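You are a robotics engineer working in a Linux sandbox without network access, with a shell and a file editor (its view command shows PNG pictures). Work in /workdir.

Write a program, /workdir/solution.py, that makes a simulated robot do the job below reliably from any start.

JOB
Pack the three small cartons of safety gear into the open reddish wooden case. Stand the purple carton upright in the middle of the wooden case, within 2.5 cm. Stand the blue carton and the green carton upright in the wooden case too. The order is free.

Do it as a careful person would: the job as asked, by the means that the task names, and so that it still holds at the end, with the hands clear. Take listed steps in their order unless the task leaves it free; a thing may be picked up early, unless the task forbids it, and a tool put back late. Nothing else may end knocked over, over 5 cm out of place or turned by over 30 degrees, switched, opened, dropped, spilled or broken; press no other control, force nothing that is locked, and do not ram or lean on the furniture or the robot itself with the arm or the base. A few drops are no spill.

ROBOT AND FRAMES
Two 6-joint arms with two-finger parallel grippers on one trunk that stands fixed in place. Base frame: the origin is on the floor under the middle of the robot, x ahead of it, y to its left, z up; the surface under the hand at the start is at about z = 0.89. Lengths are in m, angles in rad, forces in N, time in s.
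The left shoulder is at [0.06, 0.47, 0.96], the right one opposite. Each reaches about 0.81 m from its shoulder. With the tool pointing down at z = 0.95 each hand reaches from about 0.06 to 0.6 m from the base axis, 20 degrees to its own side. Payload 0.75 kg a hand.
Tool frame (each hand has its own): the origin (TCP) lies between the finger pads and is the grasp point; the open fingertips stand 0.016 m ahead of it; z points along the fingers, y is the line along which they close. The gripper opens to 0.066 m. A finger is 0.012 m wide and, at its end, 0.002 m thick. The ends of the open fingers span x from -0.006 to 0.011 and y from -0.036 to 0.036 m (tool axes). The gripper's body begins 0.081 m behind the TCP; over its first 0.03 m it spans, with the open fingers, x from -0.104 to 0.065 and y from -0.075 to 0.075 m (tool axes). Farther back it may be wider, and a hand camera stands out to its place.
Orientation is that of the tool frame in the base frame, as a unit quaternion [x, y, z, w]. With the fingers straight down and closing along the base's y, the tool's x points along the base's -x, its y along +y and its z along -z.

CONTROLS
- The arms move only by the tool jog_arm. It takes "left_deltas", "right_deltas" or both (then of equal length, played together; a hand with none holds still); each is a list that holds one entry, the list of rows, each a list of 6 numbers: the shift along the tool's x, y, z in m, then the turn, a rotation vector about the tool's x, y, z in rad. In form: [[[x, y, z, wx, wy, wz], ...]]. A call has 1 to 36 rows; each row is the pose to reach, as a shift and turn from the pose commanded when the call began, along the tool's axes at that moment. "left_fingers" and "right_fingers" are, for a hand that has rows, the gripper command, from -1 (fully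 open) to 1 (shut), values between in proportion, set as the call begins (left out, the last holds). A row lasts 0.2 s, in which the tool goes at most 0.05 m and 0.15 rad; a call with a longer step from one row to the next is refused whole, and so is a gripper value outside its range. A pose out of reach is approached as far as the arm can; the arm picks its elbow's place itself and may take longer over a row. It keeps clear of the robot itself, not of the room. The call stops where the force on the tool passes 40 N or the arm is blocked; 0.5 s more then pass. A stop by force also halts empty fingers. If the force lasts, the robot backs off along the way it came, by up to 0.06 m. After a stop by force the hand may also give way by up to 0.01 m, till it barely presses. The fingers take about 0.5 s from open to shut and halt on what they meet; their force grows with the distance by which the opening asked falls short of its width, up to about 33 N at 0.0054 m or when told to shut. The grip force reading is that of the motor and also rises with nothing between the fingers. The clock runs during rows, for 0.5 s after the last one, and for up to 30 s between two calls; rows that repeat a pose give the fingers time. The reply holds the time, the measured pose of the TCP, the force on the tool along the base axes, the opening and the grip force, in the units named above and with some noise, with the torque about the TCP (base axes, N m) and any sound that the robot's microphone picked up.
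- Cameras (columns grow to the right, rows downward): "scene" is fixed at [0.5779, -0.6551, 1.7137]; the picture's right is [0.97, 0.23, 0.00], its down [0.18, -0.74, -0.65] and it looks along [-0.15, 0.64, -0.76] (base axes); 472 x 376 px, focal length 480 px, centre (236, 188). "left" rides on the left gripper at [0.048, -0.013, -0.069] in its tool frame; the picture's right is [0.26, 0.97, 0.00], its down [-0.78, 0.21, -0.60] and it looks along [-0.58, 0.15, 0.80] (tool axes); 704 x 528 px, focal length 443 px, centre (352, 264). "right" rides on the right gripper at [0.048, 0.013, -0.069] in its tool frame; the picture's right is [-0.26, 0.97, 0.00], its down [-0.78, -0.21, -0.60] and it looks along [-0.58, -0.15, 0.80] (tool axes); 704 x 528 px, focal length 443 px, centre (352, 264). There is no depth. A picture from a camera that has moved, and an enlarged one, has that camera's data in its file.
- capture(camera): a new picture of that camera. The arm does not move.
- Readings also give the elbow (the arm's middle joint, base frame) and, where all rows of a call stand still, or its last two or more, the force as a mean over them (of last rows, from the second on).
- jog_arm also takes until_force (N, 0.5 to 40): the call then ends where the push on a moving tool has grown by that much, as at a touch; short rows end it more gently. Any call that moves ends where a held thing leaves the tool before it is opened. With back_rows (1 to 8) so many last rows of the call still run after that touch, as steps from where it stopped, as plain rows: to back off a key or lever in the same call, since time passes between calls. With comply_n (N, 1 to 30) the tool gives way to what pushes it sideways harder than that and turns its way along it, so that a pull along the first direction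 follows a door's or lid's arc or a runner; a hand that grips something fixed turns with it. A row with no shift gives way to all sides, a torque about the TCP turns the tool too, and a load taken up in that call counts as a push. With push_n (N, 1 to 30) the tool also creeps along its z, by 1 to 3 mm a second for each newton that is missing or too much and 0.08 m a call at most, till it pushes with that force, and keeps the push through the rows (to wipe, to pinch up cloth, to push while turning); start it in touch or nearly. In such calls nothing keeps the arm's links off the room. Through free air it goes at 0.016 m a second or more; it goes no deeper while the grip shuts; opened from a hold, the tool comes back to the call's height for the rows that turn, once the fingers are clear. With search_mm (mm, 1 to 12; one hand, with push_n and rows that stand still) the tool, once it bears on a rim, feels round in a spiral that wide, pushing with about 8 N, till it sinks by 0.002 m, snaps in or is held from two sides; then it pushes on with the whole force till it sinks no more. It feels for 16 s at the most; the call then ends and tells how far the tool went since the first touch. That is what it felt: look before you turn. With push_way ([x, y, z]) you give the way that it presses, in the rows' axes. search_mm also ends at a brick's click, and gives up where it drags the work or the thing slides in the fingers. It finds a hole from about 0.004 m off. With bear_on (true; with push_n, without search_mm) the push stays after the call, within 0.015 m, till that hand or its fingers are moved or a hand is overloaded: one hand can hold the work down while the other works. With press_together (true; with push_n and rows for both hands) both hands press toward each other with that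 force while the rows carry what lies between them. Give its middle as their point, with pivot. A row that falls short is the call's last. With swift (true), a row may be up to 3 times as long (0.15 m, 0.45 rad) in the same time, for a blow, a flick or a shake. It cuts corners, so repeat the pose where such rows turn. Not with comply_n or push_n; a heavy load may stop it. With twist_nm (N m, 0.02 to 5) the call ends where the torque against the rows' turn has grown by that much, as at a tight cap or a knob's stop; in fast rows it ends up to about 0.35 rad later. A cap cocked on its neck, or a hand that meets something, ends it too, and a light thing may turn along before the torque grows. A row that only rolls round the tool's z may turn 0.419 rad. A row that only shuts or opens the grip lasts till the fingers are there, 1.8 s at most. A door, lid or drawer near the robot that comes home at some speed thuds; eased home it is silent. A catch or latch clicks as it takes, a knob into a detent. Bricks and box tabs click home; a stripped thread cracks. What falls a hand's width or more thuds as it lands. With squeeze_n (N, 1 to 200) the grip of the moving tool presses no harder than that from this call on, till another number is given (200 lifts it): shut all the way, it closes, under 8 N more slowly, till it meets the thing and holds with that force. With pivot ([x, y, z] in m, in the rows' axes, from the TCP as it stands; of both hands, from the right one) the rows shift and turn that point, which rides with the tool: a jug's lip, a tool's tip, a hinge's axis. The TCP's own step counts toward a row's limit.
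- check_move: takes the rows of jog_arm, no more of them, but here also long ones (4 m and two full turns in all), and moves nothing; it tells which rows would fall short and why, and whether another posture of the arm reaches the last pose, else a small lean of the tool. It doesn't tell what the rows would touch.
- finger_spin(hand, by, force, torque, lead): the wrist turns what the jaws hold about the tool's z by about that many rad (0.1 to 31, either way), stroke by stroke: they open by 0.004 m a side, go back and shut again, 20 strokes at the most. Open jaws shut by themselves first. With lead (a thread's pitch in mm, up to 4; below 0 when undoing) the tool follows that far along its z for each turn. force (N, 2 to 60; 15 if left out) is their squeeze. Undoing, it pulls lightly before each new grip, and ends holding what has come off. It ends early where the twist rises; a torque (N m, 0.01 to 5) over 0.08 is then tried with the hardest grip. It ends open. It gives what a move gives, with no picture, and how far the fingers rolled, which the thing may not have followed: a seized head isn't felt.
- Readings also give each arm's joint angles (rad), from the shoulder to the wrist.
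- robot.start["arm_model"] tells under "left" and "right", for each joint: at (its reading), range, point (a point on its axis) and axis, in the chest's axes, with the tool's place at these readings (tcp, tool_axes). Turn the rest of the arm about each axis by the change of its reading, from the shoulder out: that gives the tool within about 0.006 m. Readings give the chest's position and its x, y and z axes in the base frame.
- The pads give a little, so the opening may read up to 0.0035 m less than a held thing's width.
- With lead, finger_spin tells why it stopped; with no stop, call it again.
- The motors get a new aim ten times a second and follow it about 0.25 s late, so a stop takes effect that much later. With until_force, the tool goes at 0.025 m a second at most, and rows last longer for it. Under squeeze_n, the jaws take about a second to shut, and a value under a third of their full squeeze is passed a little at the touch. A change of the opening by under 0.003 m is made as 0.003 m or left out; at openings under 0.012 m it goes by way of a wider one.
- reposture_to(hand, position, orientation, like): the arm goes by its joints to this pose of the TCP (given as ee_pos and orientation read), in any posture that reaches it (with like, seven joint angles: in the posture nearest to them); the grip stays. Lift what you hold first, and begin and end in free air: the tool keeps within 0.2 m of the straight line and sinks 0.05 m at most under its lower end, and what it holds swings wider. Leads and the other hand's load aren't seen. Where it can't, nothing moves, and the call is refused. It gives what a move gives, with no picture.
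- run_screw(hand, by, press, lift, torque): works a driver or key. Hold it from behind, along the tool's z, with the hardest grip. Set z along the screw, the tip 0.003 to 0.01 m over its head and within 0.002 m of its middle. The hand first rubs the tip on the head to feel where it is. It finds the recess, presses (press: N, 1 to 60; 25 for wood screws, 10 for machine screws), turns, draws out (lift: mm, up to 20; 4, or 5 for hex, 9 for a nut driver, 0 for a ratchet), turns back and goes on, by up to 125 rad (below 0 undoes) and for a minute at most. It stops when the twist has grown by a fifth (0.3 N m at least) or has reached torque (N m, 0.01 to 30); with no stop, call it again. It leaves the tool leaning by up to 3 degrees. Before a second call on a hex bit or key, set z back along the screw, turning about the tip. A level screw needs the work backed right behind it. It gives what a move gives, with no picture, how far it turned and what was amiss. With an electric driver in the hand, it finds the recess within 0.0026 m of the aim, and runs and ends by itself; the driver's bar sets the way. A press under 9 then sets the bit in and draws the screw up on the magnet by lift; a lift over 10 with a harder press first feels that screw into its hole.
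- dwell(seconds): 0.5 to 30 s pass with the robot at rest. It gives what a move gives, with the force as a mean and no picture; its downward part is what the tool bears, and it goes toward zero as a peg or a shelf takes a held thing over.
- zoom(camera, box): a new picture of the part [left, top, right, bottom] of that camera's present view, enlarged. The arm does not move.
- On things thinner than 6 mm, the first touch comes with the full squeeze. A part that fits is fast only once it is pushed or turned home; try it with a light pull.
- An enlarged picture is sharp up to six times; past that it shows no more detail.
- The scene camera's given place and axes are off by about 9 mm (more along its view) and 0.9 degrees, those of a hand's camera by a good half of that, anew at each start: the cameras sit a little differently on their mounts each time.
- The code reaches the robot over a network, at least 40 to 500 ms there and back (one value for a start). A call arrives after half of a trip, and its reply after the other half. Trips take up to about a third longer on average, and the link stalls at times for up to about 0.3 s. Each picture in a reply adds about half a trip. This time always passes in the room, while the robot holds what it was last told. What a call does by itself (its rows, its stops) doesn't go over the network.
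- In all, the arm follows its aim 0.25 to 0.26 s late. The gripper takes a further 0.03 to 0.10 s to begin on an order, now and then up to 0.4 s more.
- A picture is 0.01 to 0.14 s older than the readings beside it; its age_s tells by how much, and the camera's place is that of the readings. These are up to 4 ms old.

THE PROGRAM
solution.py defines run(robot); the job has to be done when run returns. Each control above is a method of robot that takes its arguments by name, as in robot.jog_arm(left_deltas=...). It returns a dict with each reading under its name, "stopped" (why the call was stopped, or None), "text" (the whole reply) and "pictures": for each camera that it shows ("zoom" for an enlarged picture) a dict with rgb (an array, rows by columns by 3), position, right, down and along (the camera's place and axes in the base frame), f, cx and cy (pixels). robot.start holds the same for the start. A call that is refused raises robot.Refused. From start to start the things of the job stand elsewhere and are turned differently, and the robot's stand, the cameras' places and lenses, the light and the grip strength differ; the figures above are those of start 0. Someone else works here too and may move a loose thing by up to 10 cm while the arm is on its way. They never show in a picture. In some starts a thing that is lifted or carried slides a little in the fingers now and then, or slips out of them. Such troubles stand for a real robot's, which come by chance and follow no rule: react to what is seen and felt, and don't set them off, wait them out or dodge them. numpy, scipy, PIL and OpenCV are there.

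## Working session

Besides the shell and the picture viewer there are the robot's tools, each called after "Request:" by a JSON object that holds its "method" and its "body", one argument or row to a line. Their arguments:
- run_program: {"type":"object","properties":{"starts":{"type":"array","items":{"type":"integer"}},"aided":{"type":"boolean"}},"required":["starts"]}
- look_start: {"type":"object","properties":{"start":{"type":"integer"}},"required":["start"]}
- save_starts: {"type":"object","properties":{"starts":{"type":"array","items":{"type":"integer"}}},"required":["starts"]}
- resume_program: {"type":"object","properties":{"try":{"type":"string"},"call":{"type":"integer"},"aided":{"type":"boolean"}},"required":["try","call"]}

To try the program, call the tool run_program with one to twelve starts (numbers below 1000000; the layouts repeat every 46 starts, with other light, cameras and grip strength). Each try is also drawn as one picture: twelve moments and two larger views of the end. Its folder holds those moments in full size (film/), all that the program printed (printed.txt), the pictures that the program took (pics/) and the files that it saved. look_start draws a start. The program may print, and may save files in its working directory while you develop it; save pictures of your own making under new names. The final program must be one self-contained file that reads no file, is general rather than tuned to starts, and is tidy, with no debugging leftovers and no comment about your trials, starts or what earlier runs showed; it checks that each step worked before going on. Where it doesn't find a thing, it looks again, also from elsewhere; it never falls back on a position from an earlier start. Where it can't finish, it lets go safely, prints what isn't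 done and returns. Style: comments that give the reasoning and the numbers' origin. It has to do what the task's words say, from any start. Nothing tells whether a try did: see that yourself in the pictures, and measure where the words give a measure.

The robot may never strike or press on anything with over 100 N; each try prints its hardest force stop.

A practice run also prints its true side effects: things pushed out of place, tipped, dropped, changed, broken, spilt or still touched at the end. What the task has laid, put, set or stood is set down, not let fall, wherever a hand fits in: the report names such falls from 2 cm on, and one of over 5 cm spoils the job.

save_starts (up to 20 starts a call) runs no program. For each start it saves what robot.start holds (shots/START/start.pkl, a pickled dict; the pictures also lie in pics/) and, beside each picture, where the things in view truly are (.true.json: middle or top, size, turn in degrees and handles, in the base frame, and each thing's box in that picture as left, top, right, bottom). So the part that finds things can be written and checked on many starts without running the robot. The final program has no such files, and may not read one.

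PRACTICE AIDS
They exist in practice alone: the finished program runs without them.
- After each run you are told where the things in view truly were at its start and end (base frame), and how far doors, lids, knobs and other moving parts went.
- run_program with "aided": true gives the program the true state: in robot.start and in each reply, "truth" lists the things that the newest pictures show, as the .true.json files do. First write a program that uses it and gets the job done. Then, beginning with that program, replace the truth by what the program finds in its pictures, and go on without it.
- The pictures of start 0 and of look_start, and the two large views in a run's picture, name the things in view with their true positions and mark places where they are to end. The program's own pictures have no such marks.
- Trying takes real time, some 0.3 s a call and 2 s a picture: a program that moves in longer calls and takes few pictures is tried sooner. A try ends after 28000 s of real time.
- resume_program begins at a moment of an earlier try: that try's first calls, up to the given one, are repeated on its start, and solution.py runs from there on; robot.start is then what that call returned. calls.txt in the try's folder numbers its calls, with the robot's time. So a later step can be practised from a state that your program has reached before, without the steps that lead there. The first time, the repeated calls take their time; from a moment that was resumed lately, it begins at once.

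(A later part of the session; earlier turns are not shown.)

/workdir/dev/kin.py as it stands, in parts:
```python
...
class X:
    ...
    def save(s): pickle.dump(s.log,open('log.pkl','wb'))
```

Request:
{"method": "run_program", "body": {
  "starts": [400,401,402,403,404,405,406,407,408,409,410,411]
}}

```text
start 400: the program ran to its end; ended at 153 s after 125 calls; force stops 0; side effects: none; picture: runs/034_start400/film.png
truly, at the start (base frame, m): box of mask filters middle [0.416, -0.103, 0.94], turned 90.0 degrees; cherry box top [0.591, -0.003, 0.9], turned 10.0 degrees; box of nitrile gloves middle [0.331, -0.093, 0.94], turned -167.0 degrees; box of lens wipes middle [0.376, 0.132, 0.94], turned 38.0 degrees; cherry box middle [0.591, -0.003, 0.925], turned 10.0 degrees
truly, at the end (base frame, m): box of mask filters middle [0.591, -0.003, 0.95], turned 131.0 degrees; cherry box top [0.591, -0.003, 0.9], turned 10.0 degrees; box of nitrile gloves middle [0.578, -0.096, 0.95], turned 174.0 degrees; box of lens wipes middle [0.601, 0.068, 0.95], turned -49.0 degrees
All cartons are packed.

start 401: the program ran to its end; ended at 152 s after 126 calls; force stops 0; side effects: none; picture: runs/034_start401/film.png
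truly, at the start (base frame, m): box of mask filters middle [0.396, 0.146, 0.94], turned 90.0 degrees; cherry box top [0.605, 0.02, 0.9], turned 86.0 degrees; box of nitrile gloves middle [0.33, -0.083, 0.94], turned -13.0 degrees; box of lens wipes middle [0.468, 0.355, 0.94], turned -73.0 degrees; cherry box middle [0.605, 0.02, 0.925], turned 86.0 degrees
truly, at the end (base frame, m): box of mask filters middle [0.604, 0.021, 0.95], turned 147.0 degrees; cherry box top [0.605, 0.02, 0.9], turned 86.0 degrees; box of nitrile gloves middle [0.533, -0.006, 0.95], turned -33.0 degrees; box of lens wipes middle [0.528, 0.066, 0.95], turned -33.0 degrees; wrench middle [0.389, -0.68, 0.893], turned 20.0 degrees
All cartons are packed.

start 402: the program ran to its end; ended at 170 s after 122 calls; force stops 0; side effects: none; picture: runs/034_start402/film.png
truly, at the start (base frame, m): box of mask filters middle [0.267, 0.021, 0.94], turned 90.0 degrees; cherry box top [0.47, 0.097, 0.9], turned -133.0 degrees; box of nitrile gloves middle [0.332, -0.169, 0.94], turned -134.0 degrees; box of lens wipes middle [0.266, 0.17, 0.94], turned 90.0 degrees; cherry box middle [0.47, 0.097, 0.925], turned -133.0 degrees
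truly, at the end (base frame, m): box of mask filters middle [0.471, 0.098, 0.95], turned 122.0 degrees; cherry box top [0.47, 0.097, 0.9], turned -133.0 degrees; box of nitrile gloves middle [0.493, 0.022, 0.95], turned -134.0 degrees; box of lens wipes middle [0.39, 0.115, 0.95], turned 122.0 degrees; cherry box middle [0.47, 0.097, 0.925], turned -133.0 degrees; wrench middle [0.389, -0.68, 0.893], turned 20.0 degrees
All cartons are packed.

start 403: the program ran to its end; ended at 162 s after 131 calls; force stops 0; side effects: none; picture: runs/034_start403/film.png
truly, at the start (base frame, m): box of mask filters middle [0.464, -0.011, 0.94], turned 90.0 degrees; cherry box top [0.672, -0.048, 0.9], turned 2.0 degrees; box of nitrile gloves middle [0.391, -0.341, 0.94], turned 30.0 degrees; box of lens wipes middle [0.35, 0.0, 0.94], turned -160.0 degrees; hex bolt middle [0.447, 0.648, 0.898], turned 40.0 degrees; cedar offcut middle [0.348, 0.85, 0.899], turned 87.0 degrees; sanding blank middle [0.64, 0.435, 0.905], turned 70.0 degrees
truly, at the end (base frame, m): box of mask filters middle [0.672, -0.049, 0.95], turned 62.0 degrees; cherry box top [0.672, -0.048, 0.9], turned 2.0 degrees; box of nitrile gloves middle [0.634, -0.129, 0.95], turned 2.0 degrees; box of lens wipes middle [0.63, 0.032, 0.95], turned 137.0 degrees; sanding blank middle [0.64, 0.435, 0.905], turned 70.0 degrees
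All cartons are packed.

start 404: the program ran to its end; ended at 203 s after 152 calls; force stops 0; side effects: none; picture: runs/034_start404/film.png
truly, at the start (base frame, m): box of mask filters middle [0.375, 0.143, 0.94], turned 90.0 degrees; cherry box top [0.693, 0.081, 0.9], turned -167.0 degrees; box of nitrile gloves middle [0.427, -0.101, 0.94], turned 89.0 degrees; box of lens wipes middle [0.281, 0.062, 0.94], turned -177.0 degrees
truly, at the end (base frame, m): box of mask filters middle [0.694, 0.078, 0.95], turned 133.0 degrees; box of nitrile gloves middle [0.665, 0.014, 0.95], turned 164.0 degrees; box of lens wipes middle [0.636, 0.15, 0.95], turned -167.0 degrees; sanding blank middle [0.59, 0.585, 0.905], turned 70.0 degrees
Trying anew: the blue one is not to be seen where it was
Trying anew: the blue one is not to be seen where it was
All cartons are packed.

start 405: the program ran to its end; ended at 145 s after 120 calls; force stops 0; side effects: none; picture: runs/034_start405/film.png
truly, at the start (base frame, m): box of mask filters middle [0.361, 0.177, 0.94], turned 90.0 degrees; cherry box top [0.728, 0.165, 0.9], turned 79.0 degrees; box of nitrile gloves middle [0.495, -0.026, 0.94], turned 178.0 degrees; box of lens wipes middle [0.495, 0.203, 0.94], turned 87.0 degrees
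truly, at the end (base frame, m): box of mask filters middle [0.727, 0.163, 0.95], turned 169.0 degrees; cherry box top [0.728, 0.165, 0.9], turned 79.0 degrees; box of nitrile gloves middle [0.671, 0.227, 0.95], turned -176.0 degrees; box of lens wipes middle [0.64, 0.131, 0.95], turned 154.0 degrees
All cartons are packed.

start 406: the program ran to its end; ended at 184 s after 131 calls; force stops 0; side effects: none; picture: runs/034_start406/film.png
truly, at the start (base frame, m): box of mask filters middle [0.353, -0.055, 0.94], turned 90.0 degrees; cherry box top [0.537, 0.077, 0.9], turned -162.0 degrees; box of nitrile gloves middle [0.395, -0.195, 0.94], turned -117.0 degrees; box of lens wipes middle [0.351, 0.145, 0.94], turned 74.0 degrees; cherry box middle [0.537, 0.077, 0.925], turned -162.0 degrees
truly, at the end (base frame, m): box of mask filters middle [0.537, 0.076, 0.95], turned 123.0 degrees; cherry box top [0.537, 0.077, 0.9], turned -162.0 degrees; box of nitrile gloves middle [0.521, -0.01, 0.95], turned -162.0 degrees; box of lens wipes middle [0.552, 0.163, 0.95], turned -57.0 degrees; sanding blank middle [0.503, 0.57, 0.905], turned 70.0 degrees; hex bolt middle [0.447, 0.698, 0.898], turned 40.0 degrees
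All cartons are packed.

start 407: the program ran to its end; ended at 248 s after 157 calls; force stops 0; side effects: none; picture: runs/034_start407/film.png
truly, at the start (base frame, m): box of mask filters middle [0.304, -0.012, 0.94], turned 90.0 degrees; cherry box top [0.602, -0.05, 0.9], turned 180.0 degrees; box of nitrile gloves middle [0.373, -0.152, 0.94], turned -89.0 degrees; box of lens wipes middle [0.373, 0.083, 0.94], turned -70.0 degrees; cherry box middle [0.602, -0.05, 0.925], turned 180.0 degrees
truly, at the end (base frame, m): box of mask filters middle [0.602, -0.05, 0.95], turned 44.0 degrees; cherry box top [0.602, -0.05, 0.9], turned 180.0 degrees; box of nitrile gloves middle [0.561, -0.127, 0.95], turned 180.0 degrees; box of lens wipes middle [0.562, 0.032, 0.95], turned -45.0 degrees; sanding blank middle [0.59, 0.581, 0.905], turned 70.0 degrees
The green carton has slid by 0.037 m; it is set down to be taken anew.
All cartons are packed.

start 408: the program ran to its end; ended at 209 s after 159 calls; force stops 0; side effects: none; picture: runs/034_start408/film.png
truly, at the start (base frame, m): box of mask filters middle [0.426, -0.155, 0.94], turned 90.0 degrees; cherry box top [0.722, -0.19, 0.9], turned 80.0 degrees; box of nitrile gloves middle [0.38, -0.327, 0.94], turned 116.0 degrees; box of lens wipes middle [0.426, 0.123, 0.94], turned -20.0 degrees; cherry box middle [0.722, -0.19, 0.925], turned 80.0 degrees
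truly, at the end (base frame, m): box of mask filters middle [0.722, -0.188, 0.95], turned 20.0 degrees; cherry box top [0.722, -0.19, 0.9], turned 80.0 degrees; box of nitrile gloves middle [0.634, -0.226, 0.95], turned -175.0 degrees; box of lens wipes middle [0.66, -0.137, 0.95], turned 5.0 degrees; sanding blank middle [0.64, 0.453, 0.905], turned 70.0 degrees
All cartons are packed.

start 409: the program ran to its end; ended at 176 s after 122 calls; force stops 0; side effects: none; picture: runs/034_start409/film.png
truly, at the start (base frame, m): box of mask filters middle [0.304, 0.089, 0.94], turned 90.0 degrees; cherry box top [0.639, 0.003, 0.9], turned 124.0 degrees; box of nitrile gloves middle [0.368, -0.034, 0.94], turned -113.0 degrees; box of lens wipes middle [0.381, 0.086, 0.94], turned 153.0 degrees; cherry box middle [0.639, 0.003, 0.925], turned 124.0 degrees
truly, at the end (base frame, m): box of mask filters middle [0.632, 0.013, 0.95], turned 125.0 degrees; box of nitrile gloves middle [0.59, -0.064, 0.95], turned -146.0 degrees; box of lens wipes middle [0.552, -0.009, 0.95], turned 124.0 degrees; sanding blank middle [0.59, 0.556, 0.905], turned 70.0 degrees
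All cartons are packed.

start 410: the program ran to its end; ended at 214 s after 168 calls; force stops 0; side effects: none; picture: runs/034_start410/film.png
truly, at the start (base frame, m): box of mask filters middle [0.35, -0.252, 0.94], turned 90.0 degrees; cherry box top [0.668, -0.169, 0.9], turned -89.0 degrees; box of nitrile gloves middle [0.394, -0.346, 0.94], turned 82.0 degrees; box of lens wipes middle [0.419, -0.022, 0.94], turned -38.0 degrees; hex bolt middle [0.397, 0.648, 0.898], turned 40.0 degrees; sanding blank middle [0.59, 0.39, 0.905], turned 70.0 degrees; cherry box middle [0.668, -0.169, 0.925], turned -89.0 degrees
truly, at the end (base frame, m): box of mask filters middle [0.667, -0.167, 0.95], turned -164.0 degrees; box of nitrile gloves middle [0.59, -0.21, 0.95], turned 92.0 degrees; box of lens wipes middle [0.606, -0.129, 0.95], turned -164.0 degrees; hex bolt middle [0.397, 0.648, 0.898], turned 40.0 degrees; sanding blank middle [0.59, 0.39, 0.905], turned 70.0 degrees
All cartons are packed.

start 411: the program ran to its end; ended at 182 s after 122 calls; force stops 0; side effects: none; picture: runs/034_start411/film.png
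truly, at the start (base frame, m): box of mask filters middle [0.561, 0.007, 0.94], turned 90.0 degrees; cherry box top [0.701, 0.207, 0.9], turned 179.0 degrees; box of nitrile gloves middle [0.378, 0.013, 0.94], turned -67.0 degrees; box of lens wipes middle [0.384, 0.327, 0.94], turned 132.0 degrees; wrench middle [0.439, -0.78, 0.893], turned 20.0 degrees; cherry box middle [0.701, 0.207, 0.925], turned 179.0 degrees
truly, at the end (base frame, m): box of mask filters middle [0.701, 0.205, 0.95], turned 119.0 degrees; box of nitrile gloves middle [0.664, 0.284, 0.95], turned -1.0 degrees; box of lens wipes middle [0.669, 0.124, 0.95], turned 164.0 degrees; hex bolt middle [0.447, 0.648, 0.898], turned 40.0 degrees
All cartons are packed.
```

```bash
cd /workdir; cat > dev/ends.py <<'E'
import sys,glob
from PIL import Image,ImageDraw
runs=sorted(sum([glob.glob('runs/%s_*'%p) for p in sys.argv[2:]],[]))
W,H=502,400
M=Image.new('RGB',(W*4,H*((len(runs)+3)//4)))
for k,r in enumerate(runs):
    im=Image.open(r+'/film.png').convert('RGB').crop((69,600,571,1000)); ImageDraw.Draw(im).text((4,4),r[5:],fill=(255,255,0))
    M.paste(im,(W*(k%4),H*(k//4)))
M.save(sys.argv[1])
E
python dev/ends.py dev/ends034.png 034; ls runs/034_start404 runs/034_start404/pics | head -80; md5sum runs/034_start404/*.py
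```

```text
runs/034_start404:
calls.txt
film
film.png
pics
printed.txt
solution.py

runs/034_start404/pics:
000_left.json
000_left.png
000_right.json
000_right.png
000_scene.json
000_scene.png
006_left.json
006_left.png
007_right.json
007_right.png
008_zoom.json
008_zoom.png
012_zoom.json
012_zoom.png
013_left.json
013_left.png
015_zoom.json
015_zoom.png
016_left.json
016_left.png
019_left.json
019_left.png
023_left.json
023_left.png
026_right.json
026_right.png
027_zoom.json
027_zoom.png
029_left.json
029_left.png
032_right.json
032_right.png
033_zoom.json
033_zoom.png
034_left.json
034_left.png
036_right.json
036_right.png
037_zoom.json
037_zoom.png
039_left.json
039_left.png
051_zoom.json
051_zoom.png
052_left.json
052_left.png
056_zoom.json
056_zoom.png
057_left.json
057_left.png
059_zoom.json
059_zoom.png
060_left.json
060_left.png
063_left.json
063_left.png
066_left.json
066_left.png
070_right.json
070_right.png
071_zoom.json
071_zoom.png
072_left.json
072_left.png
075_right.json
075_right.png
076_zoom.json
076_zoom.png
077_left.json
077_left.png
080_right.json
a543706c995c3bf291e5ef86d9ebe168  runs/034_start404/solution.py
```

View /workdir/dev/ends034.png

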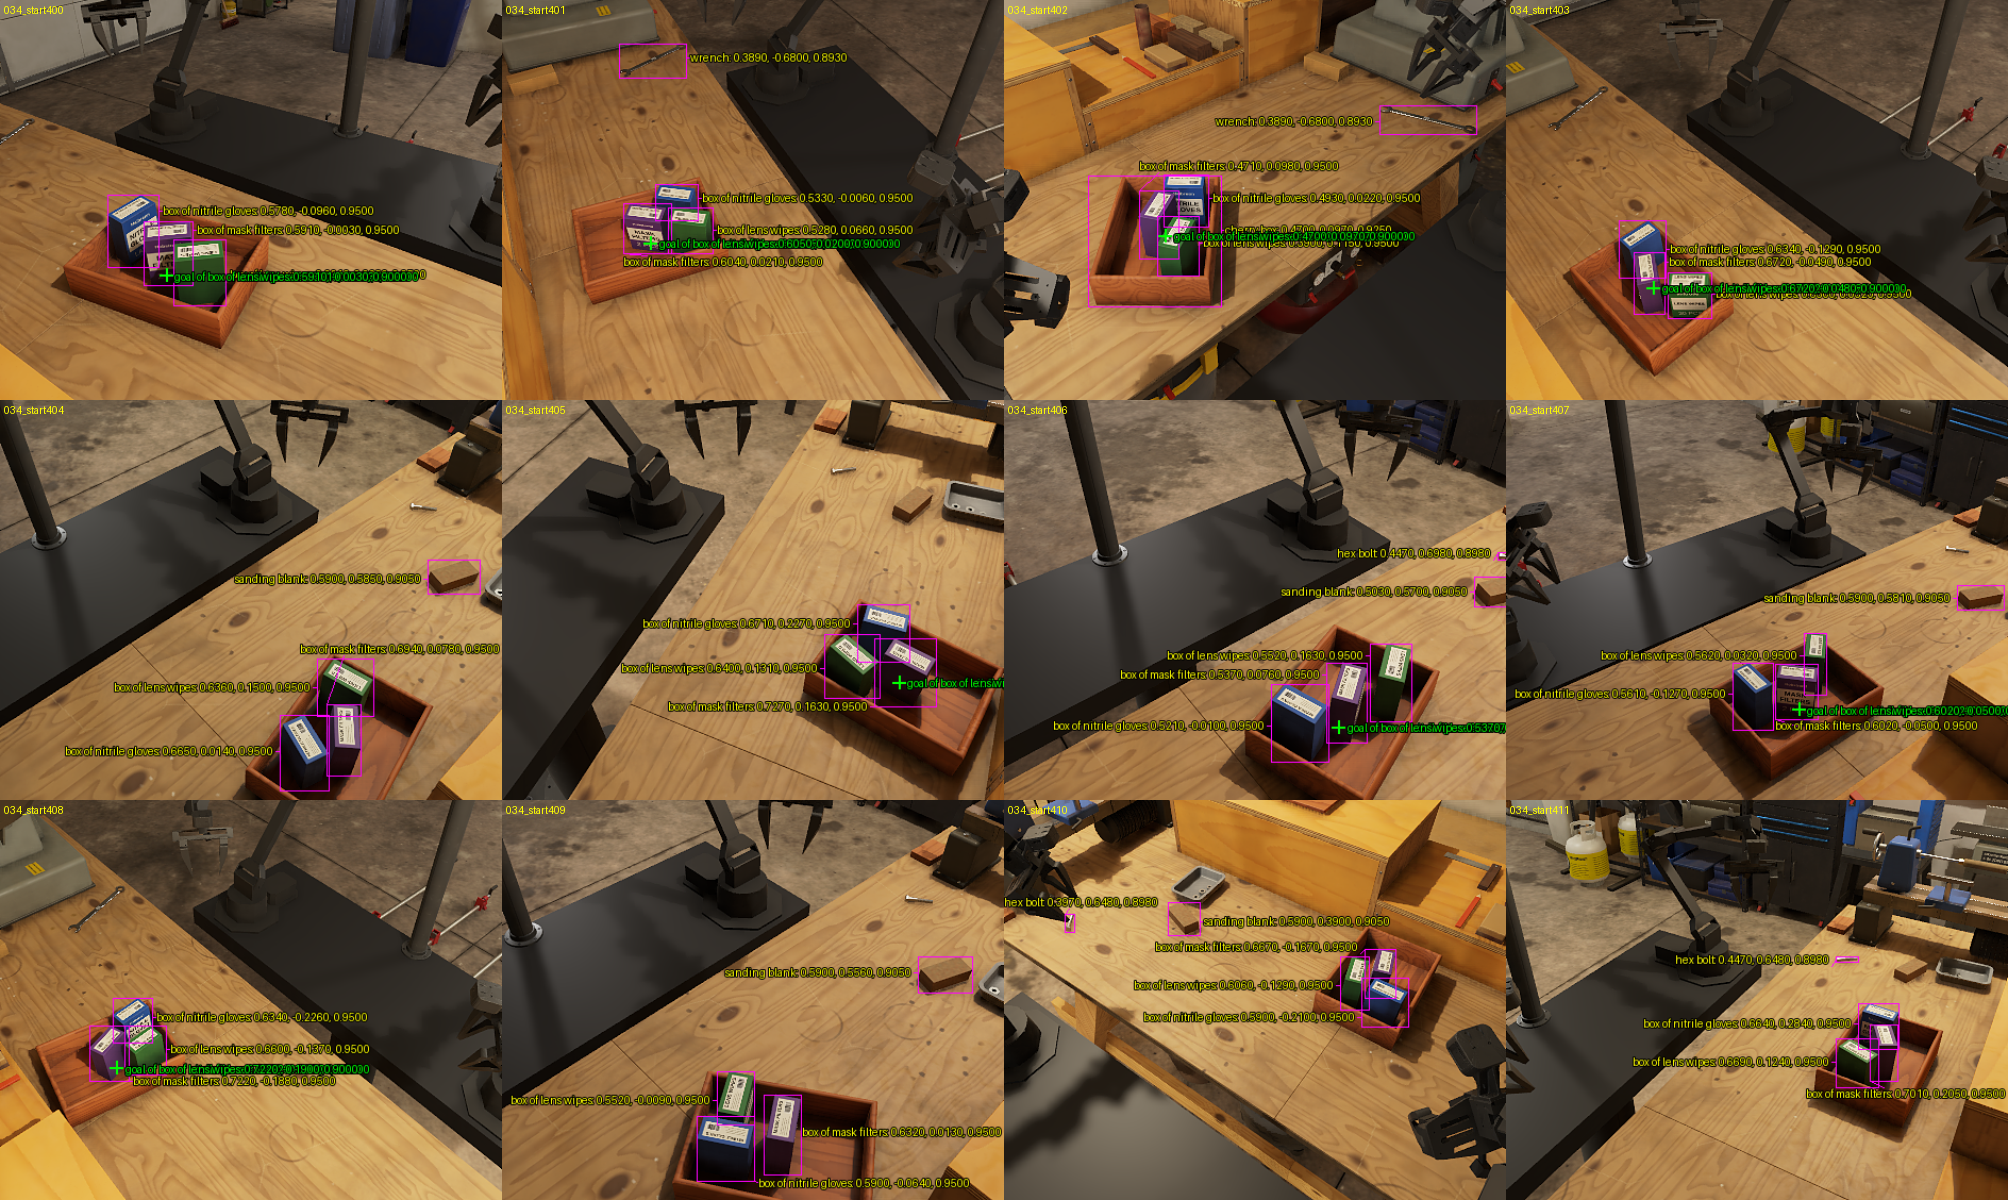

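```bash
cd /workdir; cut -c1-110 runs/034_start404/calls.txt | sed -n 88,155p | awk '{printf "%s | ", substr($0,1,48)} NR%3==0{print ""}'; ls runs/034_start404/pics/*.png | sed 's/.*\///' | tail -42 | tr '\n' ' '
```

```text
88 121.5 s capture | 89 122.7 s jog_arm | 90 124.6 s jog_arm | 
91 124.8 s capture | 92 126.3 s jog_arm | 93 128.8 s jog_arm | 
94 129.0 s capture | 95 129.5 s capture | 96 130.0 s zoom | 
97 134.6 s jog_arm | 98 135.8 s jog_arm | 99 136.0 s zoom | 
100 136.4 s capture | 101 139.1 s jog_arm | 102 139.3 s zoom | 
103 139.7 s capture | 104 140.9 s jog_arm | 105 142.8 s jog_arm | 
106 143.0 s capture | 107 144.5 s jog_arm | 108 147.2 s jog_arm | 
109 147.4 s capture | 110 147.9 s capture | 111 148.4 s zoom | 
112 154.0 s jog_arm | 113 155.2 s jog_arm | 114 155.4 s zoom | 
115 155.8 s capture | 116 158.3 s jog_arm | 117 158.5 s zoom | 
118 158.9 s capture | 119 161.0 s jog_arm | 120 161.2 s capture | 
121 162.7 s jog_arm | 122 165.0 s jog_arm | 123 165.1 s capture | 
124 167.3 s jog_arm | 125 169.8 s jog_arm | 126 169.9 s capture | 
127 170.4 s zoom | 128 170.8 s capture | 129 177.4 s jog_arm | 
130 177.5 s capture | 131 178.0 s zoom | 132 178.4 s capture | 
133 179.7 s jog_arm | 134 183.0 s jog_arm | 135 183.1 s capture | 
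136 183.7 s zoom | 137 184.1 s capture | 138 185.7 s jog_arm | 
139 186.5 s jog_arm | 140 187.4 s jog_arm | 141 188.5 s jog_arm | 
142 189.3 s jog_arm | 143 190.8 s jog_arm | 144 192.6 s jog_arm | 
145 194.7 s jog_arm | 146 194.8 s zoom | 147 195.3 s capture | 
148 199.8 s jog_arm | 149 202.1 s jog_arm | 150 202.2 s capture | 
151 202.8 s capture | 152 203.3 s zoom | 077_left.png 080_right.png 081_zoom.png 082_left.png 094_zoom.png 095_left.png 101_zoom.png 103_right.png 105_zoom.png 106_right.png 110_right.png 113_left.png 114_right.png 115_zoom.png 119_zoom.png 120_right.png 122_zoom.png 123_right.png 127_right.png 130_left.png 131_right.png 132_zoom.png 136_zoom.png 137_left.png 139_zoom.png 140_left.png 142_left.png 146_left.png 149_right.png 150_zoom.png 151_left.png 154_right.png 155_zoom.png 156_left.png 159_right.png 160_zoom.png 161_left.png 171_zoom.png 172_left.png 176_left.png 177_right.png 178_zoom.png 
```

```bash
cd /workdir; python - <<'E'
from PIL import Image,ImageDraw
fs='103_right 105_zoom 106_right 110_right 113_left 114_right 115_zoom 120_right 122_zoom 123_right 127_right 137_left'.split()
M=Image.new('RGB',(470*4,352*3))
for k,f in enumerate(fs):
    im=Image.open(f'runs/034_start404/pics/{f}.png').convert('RGB'); im.thumbnail((470,352)); ImageDraw.Draw(im).text((4,4),f,fill=(255,255,0)); M.paste(im,(470*(k%4),352*(k//4)))
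M.save('dev/a.png')
E
```

```text
(no output)
```

View /workdir/dev/a.png

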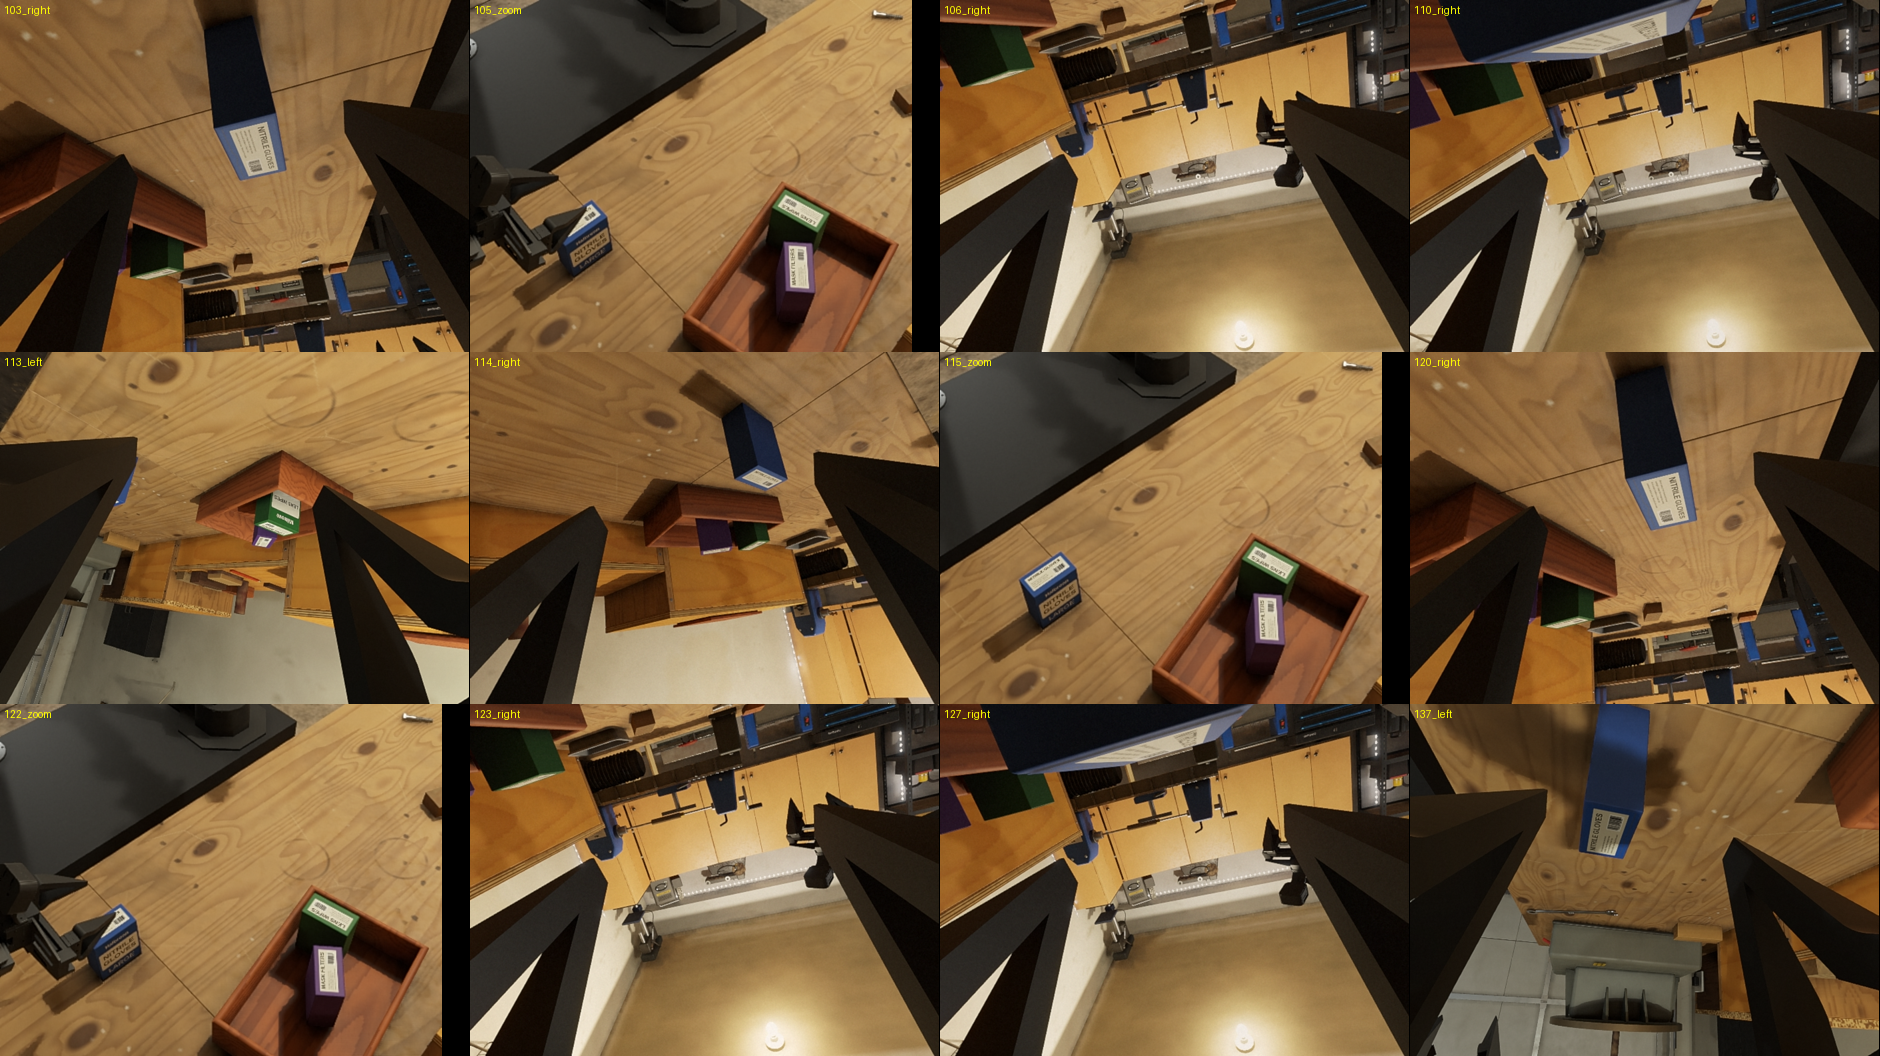

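Request:
{"method": "run_program", "body": {
  "starts": [412,413,414,415,416,417,418,419,420,421,422,423]
}}

```text
start 412: the program ran to its end; ended at 310 s after 187 calls; force stops 0; side effects: none; picture: runs/035_start412/film.png
truly, at the start (base frame, m): box of mask filters middle [0.313, -0.226, 0.94], turned 90.0 degrees; cherry box top [0.671, -0.321, 0.9], turned -88.0 degrees; box of nitrile gloves middle [0.457, -0.359, 0.94], turned 71.0 degrees; box of lens wipes middle [0.414, -0.043, 0.94], turned -5.0 degrees; hex bolt middle [0.397, 0.448, 0.898], turned 40.0 degrees; sanding blank middle [0.622, 0.32, 0.905], turned 70.0 degrees; hex nut middle [0.718, 0.356, 0.899], turned 1.0 degrees; cherry box middle [0.671, -0.321, 0.925], turned -88.0 degrees; hex nut middle [0.751, 0.359, 0.899], turned -1.0 degrees; screw tray middle [0.762, 0.38, 0.905], turned 4.0 degrees
truly, at the end (base frame, m): box of mask filters middle [0.67, -0.319, 0.95], turned 2.0 degrees; cherry box top [0.671, -0.321, 0.9], turned -88.0 degrees; box of nitrile gloves middle [0.596, -0.364, 0.95], turned -12.0 degrees; box of lens wipes middle [0.589, -0.275, 0.95], turned 18.0 degrees; sanding blank middle [0.622, 0.32, 0.905], turned 70.0 degrees
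truly, parts that move: tailstock crank turns from 0 (shut) to 1440 (open) degrees: 0 at the start, 0 to 0 on the way, 0 at the end
The purple carton has slid by 0.016 m; it is set down to be taken anew.
Trying anew: the right arm was stopped in row 7 (right hand): the held thing left the tool; the commanded pose is now the measured one
Trying anew: a thing is gone from its place
All cartons are packed.

start 413: the program ran to its end; ended at 221 s after 127 calls; force stops 0; side effects: none; picture: runs/035_start413/film.png
truly, at the start (base frame, m): box of mask filters middle [0.354, 0.001, 0.94], turned 90.0 degrees; cherry box top [0.539, 0.04, 0.9], turned 89.0 degrees; box of nitrile gloves middle [0.463, -0.131, 0.94], turned -171.0 degrees; box of lens wipes middle [0.424, 0.202, 0.94], turned 108.0 degrees; cherry box middle [0.539, 0.04, 0.925], turned 89.0 degrees
truly, at the end (base frame, m): box of mask filters middle [0.537, 0.038, 0.95], turned 134.0 degrees; cherry box top [0.539, 0.04, 0.9], turned 89.0 degrees; box of nitrile gloves middle [0.458, 0.001, 0.95], turned -137.0 degrees; box of lens wipes middle [0.61, 0.068, 0.95], turned 119.0 degrees; hex bolt middle [0.447, 0.698, 0.898], turned 40.0 degrees
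All cartons are packed.

start 414: the program ran to its end; ended at 165 s after 133 calls; force stops 0; side effects: box lens wipes tipped; picture: runs/035_start414/film.png
truly, at the start (base frame, m): box of mask filters middle [0.468, -0.217, 0.94], turned 90.0 degrees; cherry box top [0.673, -0.096, 0.9], turned 133.0 degrees; box of nitrile gloves middle [0.359, -0.194, 0.94], turned -100.0 degrees; box of lens wipes middle [0.445, -0.003, 0.94], turned 68.0 degrees; cherry box middle [0.673, -0.096, 0.925], turned 133.0 degrees
truly, at the end (base frame, m): box of mask filters middle [0.672, -0.095, 0.95], turned 42.0 degrees; cherry box top [0.673, -0.096, 0.9], turned 133.0 degrees; box of nitrile gloves middle [0.589, -0.103, 0.95], turned -122.0 degrees; box of lens wipes middle [0.535, -0.021, 0.91], turned 119.0 degrees; sanding blank middle [0.64, 0.432, 0.905], turned 70.0 degrees
The blue carton has slid by 0.030 m; it is set down to be taken anew.
Trying anew: the right arm was stopped in row 9 (right hand): the held thing left the tool; the commanded pose is now the measured one
Not done: green not packed.

start 415: the program ran to its end; ended at 164 s after 122 calls; force stops 0; side effects: none; picture: runs/035_start415/film.png
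truly, at the start (base frame, m): box of mask filters middle [0.427, 0.184, 0.94], turned 90.0 degrees; cherry box top [0.635, 0.111, 0.9], turned 177.0 degrees; box of nitrile gloves middle [0.367, -0.168, 0.94], turned 94.0 degrees; box of lens wipes middle [0.339, 0.159, 0.94], turned 75.0 degrees; cherry box middle [0.635, 0.111, 0.925], turned 177.0 degrees
truly, at the end (base frame, m): box of mask filters middle [0.634, 0.109, 0.95], turned 147.0 degrees; cherry box top [0.635, 0.111, 0.9], turned 177.0 degrees; box of nitrile gloves middle [0.599, 0.032, 0.95], turned 162.0 degrees; box of lens wipes middle [0.61, 0.18, 0.95], turned 176.0 degrees
All cartons are packed.

start 416: the program ran to its end; ended at 251 s after 180 calls; force stops 0; side effects: none; picture: runs/035_start416/film.png
truly, at the start (base frame, m): box of mask filters middle [0.353, 0.04, 0.94], turned 90.0 degrees; cherry box top [0.595, 0.016, 0.9], turned -159.0 degrees; box of nitrile gloves middle [0.484, -0.228, 0.94], turned -160.0 degrees; box of lens wipes middle [0.41, 0.06, 0.94], turned 90.0 degrees; cherry box middle [0.595, 0.016, 0.925], turned -159.0 degrees
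truly, at the end (base frame, m): box of mask filters middle [0.597, 0.019, 0.95], turned -68.0 degrees; box of nitrile gloves middle [0.593, -0.058, 0.95], turned -160.0 degrees; box of lens wipes middle [0.52, 0.075, 0.95], turned 112.0 degrees; sanding blank middle [0.59, 0.51, 0.905], turned 70.0 degrees
Trying anew: the way to the green carton's spot is not as planned
All cartons are packed.

start 417: the program ran to its end; ended at 253 s after 161 calls; force stops 0; side effects: none; picture: runs/035_start417/film.png
truly, at the start (base frame, m): box of mask filters middle [0.376, 0.022, 0.94], turned 90.0 degrees; cherry box top [0.582, 0.157, 0.9], turned 108.0 degrees; box of nitrile gloves middle [0.335, -0.126, 0.94], turned -43.0 degrees; box of lens wipes middle [0.326, 0.164, 0.94], turned 86.0 degrees; cherry box middle [0.582, 0.157, 0.925], turned 108.0 degrees
truly, at the end (base frame, m): box of mask filters middle [0.583, 0.155, 0.95], turned 168.0 degrees; cherry box top [0.582, 0.157, 0.9], turned 108.0 degrees; box of nitrile gloves middle [0.519, 0.093, 0.95], turned 3.0 degrees; box of lens wipes middle [0.649, 0.211, 0.95], turned 123.0 degrees; sanding blank middle [0.544, 0.62, 0.905], turned 70.0 degrees; cherry box middle [0.582, 0.157, 0.925], turned 108.0 degrees
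The green carton has slid by 0.023 m; it is set down to be taken anew.
Trying anew: the way to the green carton's spot is not as planned
All cartons are packed.

start 418: the program ran to its end; ended at 270 s after 201 calls; force stops 0; side effects: none; picture: runs/035_start418/film.png
truly, at the start (base frame, m): box of mask filters middle [0.383, -0.054, 0.94], turned 90.0 degrees; cherry box top [0.65, -0.099, 0.9], turned -59.0 degrees; box of nitrile gloves middle [0.3, -0.187, 0.94], turned -151.0 degrees; box of lens wipes middle [0.282, 0.162, 0.94], turned 168.0 degrees; cherry box middle [0.65, -0.099, 0.925], turned -59.0 degrees
truly, at the end (base frame, m): box of mask filters middle [0.649, -0.097, 0.95], turned -149.0 degrees; box of nitrile gloves middle [0.61, -0.169, 0.95], turned -164.0 degrees; box of lens wipes middle [0.555, -0.097, 0.95], turned 16.0 degrees; sanding blank middle [0.59, 0.552, 0.905], turned 70.0 degrees
All cartons are packed.

start 419: the program ran to its end; ended at 260 s after 172 calls; force stops 0; side effects: none; picture: runs/035_start419/film.png
truly, at the start (base frame, m): box of mask filters middle [0.297, 0.061, 0.94], turned 90.0 degrees; cherry box top [0.599, -0.155, 0.9], turned 170.0 degrees; box of nitrile gloves middle [0.339, -0.115, 0.94], turned 111.0 degrees; box of lens wipes middle [0.481, 0.072, 0.94], turned -162.0 degrees; cherry box middle [0.599, -0.155, 0.925], turned 170.0 degrees
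truly, at the end (base frame, m): box of mask filters middle [0.599, -0.153, 0.95], turned 50.0 degrees; cherry box top [0.599, -0.155, 0.9], turned 170.0 degrees; box of nitrile gloves middle [0.618, -0.225, 0.95], turned 65.0 degrees; box of lens wipes middle [0.593, -0.062, 0.95], turned -176.0 degrees; sanding blank middle [0.59, 0.556, 0.905], turned 70.0 degrees
truly, parts that move: tailstock crank turns from 0 (shut) to 1440 (open) degrees: 0 at the start, 0 to 0 on the way, 0 at the end
The purple carton has slid by 0.037 m; it is set down to be taken anew.
The purple carton has slid by 0.033 m; it is set down to be taken anew.
All cartons are packed.

start 420: the program ran to its end; ended at 213 s after 155 calls; force stops 0; side effects: none; picture: runs/035_start420/film.png
truly, at the start (base frame, m): box of mask filters middle [0.312, -0.195, 0.94], turned 90.0 degrees; cherry box top [0.688, -0.069, 0.9], turned -17.0 degrees; box of nitrile gloves middle [0.47, -0.129, 0.94], turned 81.0 degrees; box of lens wipes middle [0.284, 0.016, 0.94], turned -48.0 degrees
truly, at the end (base frame, m): box of mask filters middle [0.686, -0.068, 0.95], turned 43.0 degrees; cherry box top [0.688, -0.069, 0.9], turned -17.0 degrees; box of nitrile gloves middle [0.707, -0.147, 0.95], turned 58.0 degrees; box of lens wipes middle [0.627, -0.134, 0.95], turned -152.0 degrees; hex bolt middle [0.397, 0.648, 0.898], turned 40.0 degrees; sanding blank middle [0.59, 0.474, 0.905], turned 70.0 degrees
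The purple carton has slid by 0.017 m; it is set down to be taken anew.
All cartons are packed.

start 421: the program ran to its end; ended at 244 s after 191 calls; force stops 0; side effects: none; picture: runs/035_start421/film.png
truly, at the start (base frame, m): box of mask filters middle [0.361, -0.006, 0.94], turned 90.0 degrees; cherry box top [0.58, 0.019, 0.9], turned 95.0 degrees; box of nitrile gloves middle [0.297, -0.196, 0.94], turned 59.0 degrees; box of lens wipes middle [0.291, 0.099, 0.94], turned -8.0 degrees; cherry box middle [0.58, 0.019, 0.925], turned 95.0 degrees
truly, at the end (base frame, m): box of mask filters middle [0.58, 0.02, 0.95], turned 35.0 degrees; cherry box top [0.58, 0.019, 0.9], turned 95.0 degrees; box of nitrile gloves middle [0.506, -0.037, 0.95], turned 20.0 degrees; box of lens wipes middle [0.497, 0.05, 0.95], turned -40.0 degrees; sanding blank middle [0.522, 0.52, 0.905], turned 70.0 degrees; hex bolt middle [0.397, 0.648, 0.898], turned 40.0 degrees
Trying anew: the way to the blue carton's spot is not as planned
Trying anew: the way to the green carton's spot is not as planned
All cartons are packed.

start 422: the program ran to its end; ended at 164 s after 146 calls; force stops 0; side effects: none; picture: runs/035_start422/film.png
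truly, at the start (base frame, m): box of mask filters middle [0.453, -0.029, 0.94], turned 90.0 degrees; cherry box top [0.665, 0.072, 0.9], turned 12.0 degrees; box of nitrile gloves middle [0.368, -0.02, 0.94], turned -174.0 degrees; box of lens wipes middle [0.445, 0.217, 0.94], turned -70.0 degrees; wrench middle [0.439, -0.78, 0.893], turned 20.0 degrees; cherry box middle [0.665, 0.072, 0.925], turned 12.0 degrees
truly, at the end (base frame, m): box of mask filters middle [0.655, 0.077, 0.95], turned 132.0 degrees; box of nitrile gloves middle [0.652, -0.013, 0.95], turned -153.0 degrees; box of lens wipes middle [0.69, 0.146, 0.95], turned -48.0 degrees; hex bolt middle [0.447, 0.648, 0.898], turned 40.0 degrees
Trying anew: the way to the purple carton's spot is not as planned
All cartons are packed.

start 423: the program ran to its end; ended at 156 s after 131 calls; force stops 0; side effects: none; picture: runs/035_start423/film.png
truly, at the start (base frame, m): box of mask filters middle [0.423, 0.063, 0.94], turned 90.0 degrees; cherry box top [0.716, 0.231, 0.9], turned -103.0 degrees; box of nitrile gloves middle [0.468, -0.078, 0.94], turned -37.0 degrees; box of lens wipes middle [0.426, 0.226, 0.94], turned 46.0 degrees
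truly, at the end (base frame, m): box of mask filters middle [0.716, 0.227, 0.95], turned 167.0 degrees; cherry box top [0.716, 0.231, 0.9], turned -103.0 degrees; box of nitrile gloves middle [0.632, 0.208, 0.95], turned 17.0 degrees; box of lens wipes middle [0.656, 0.286, 0.95], turned 2.0 degrees
All cartons are packed.
```

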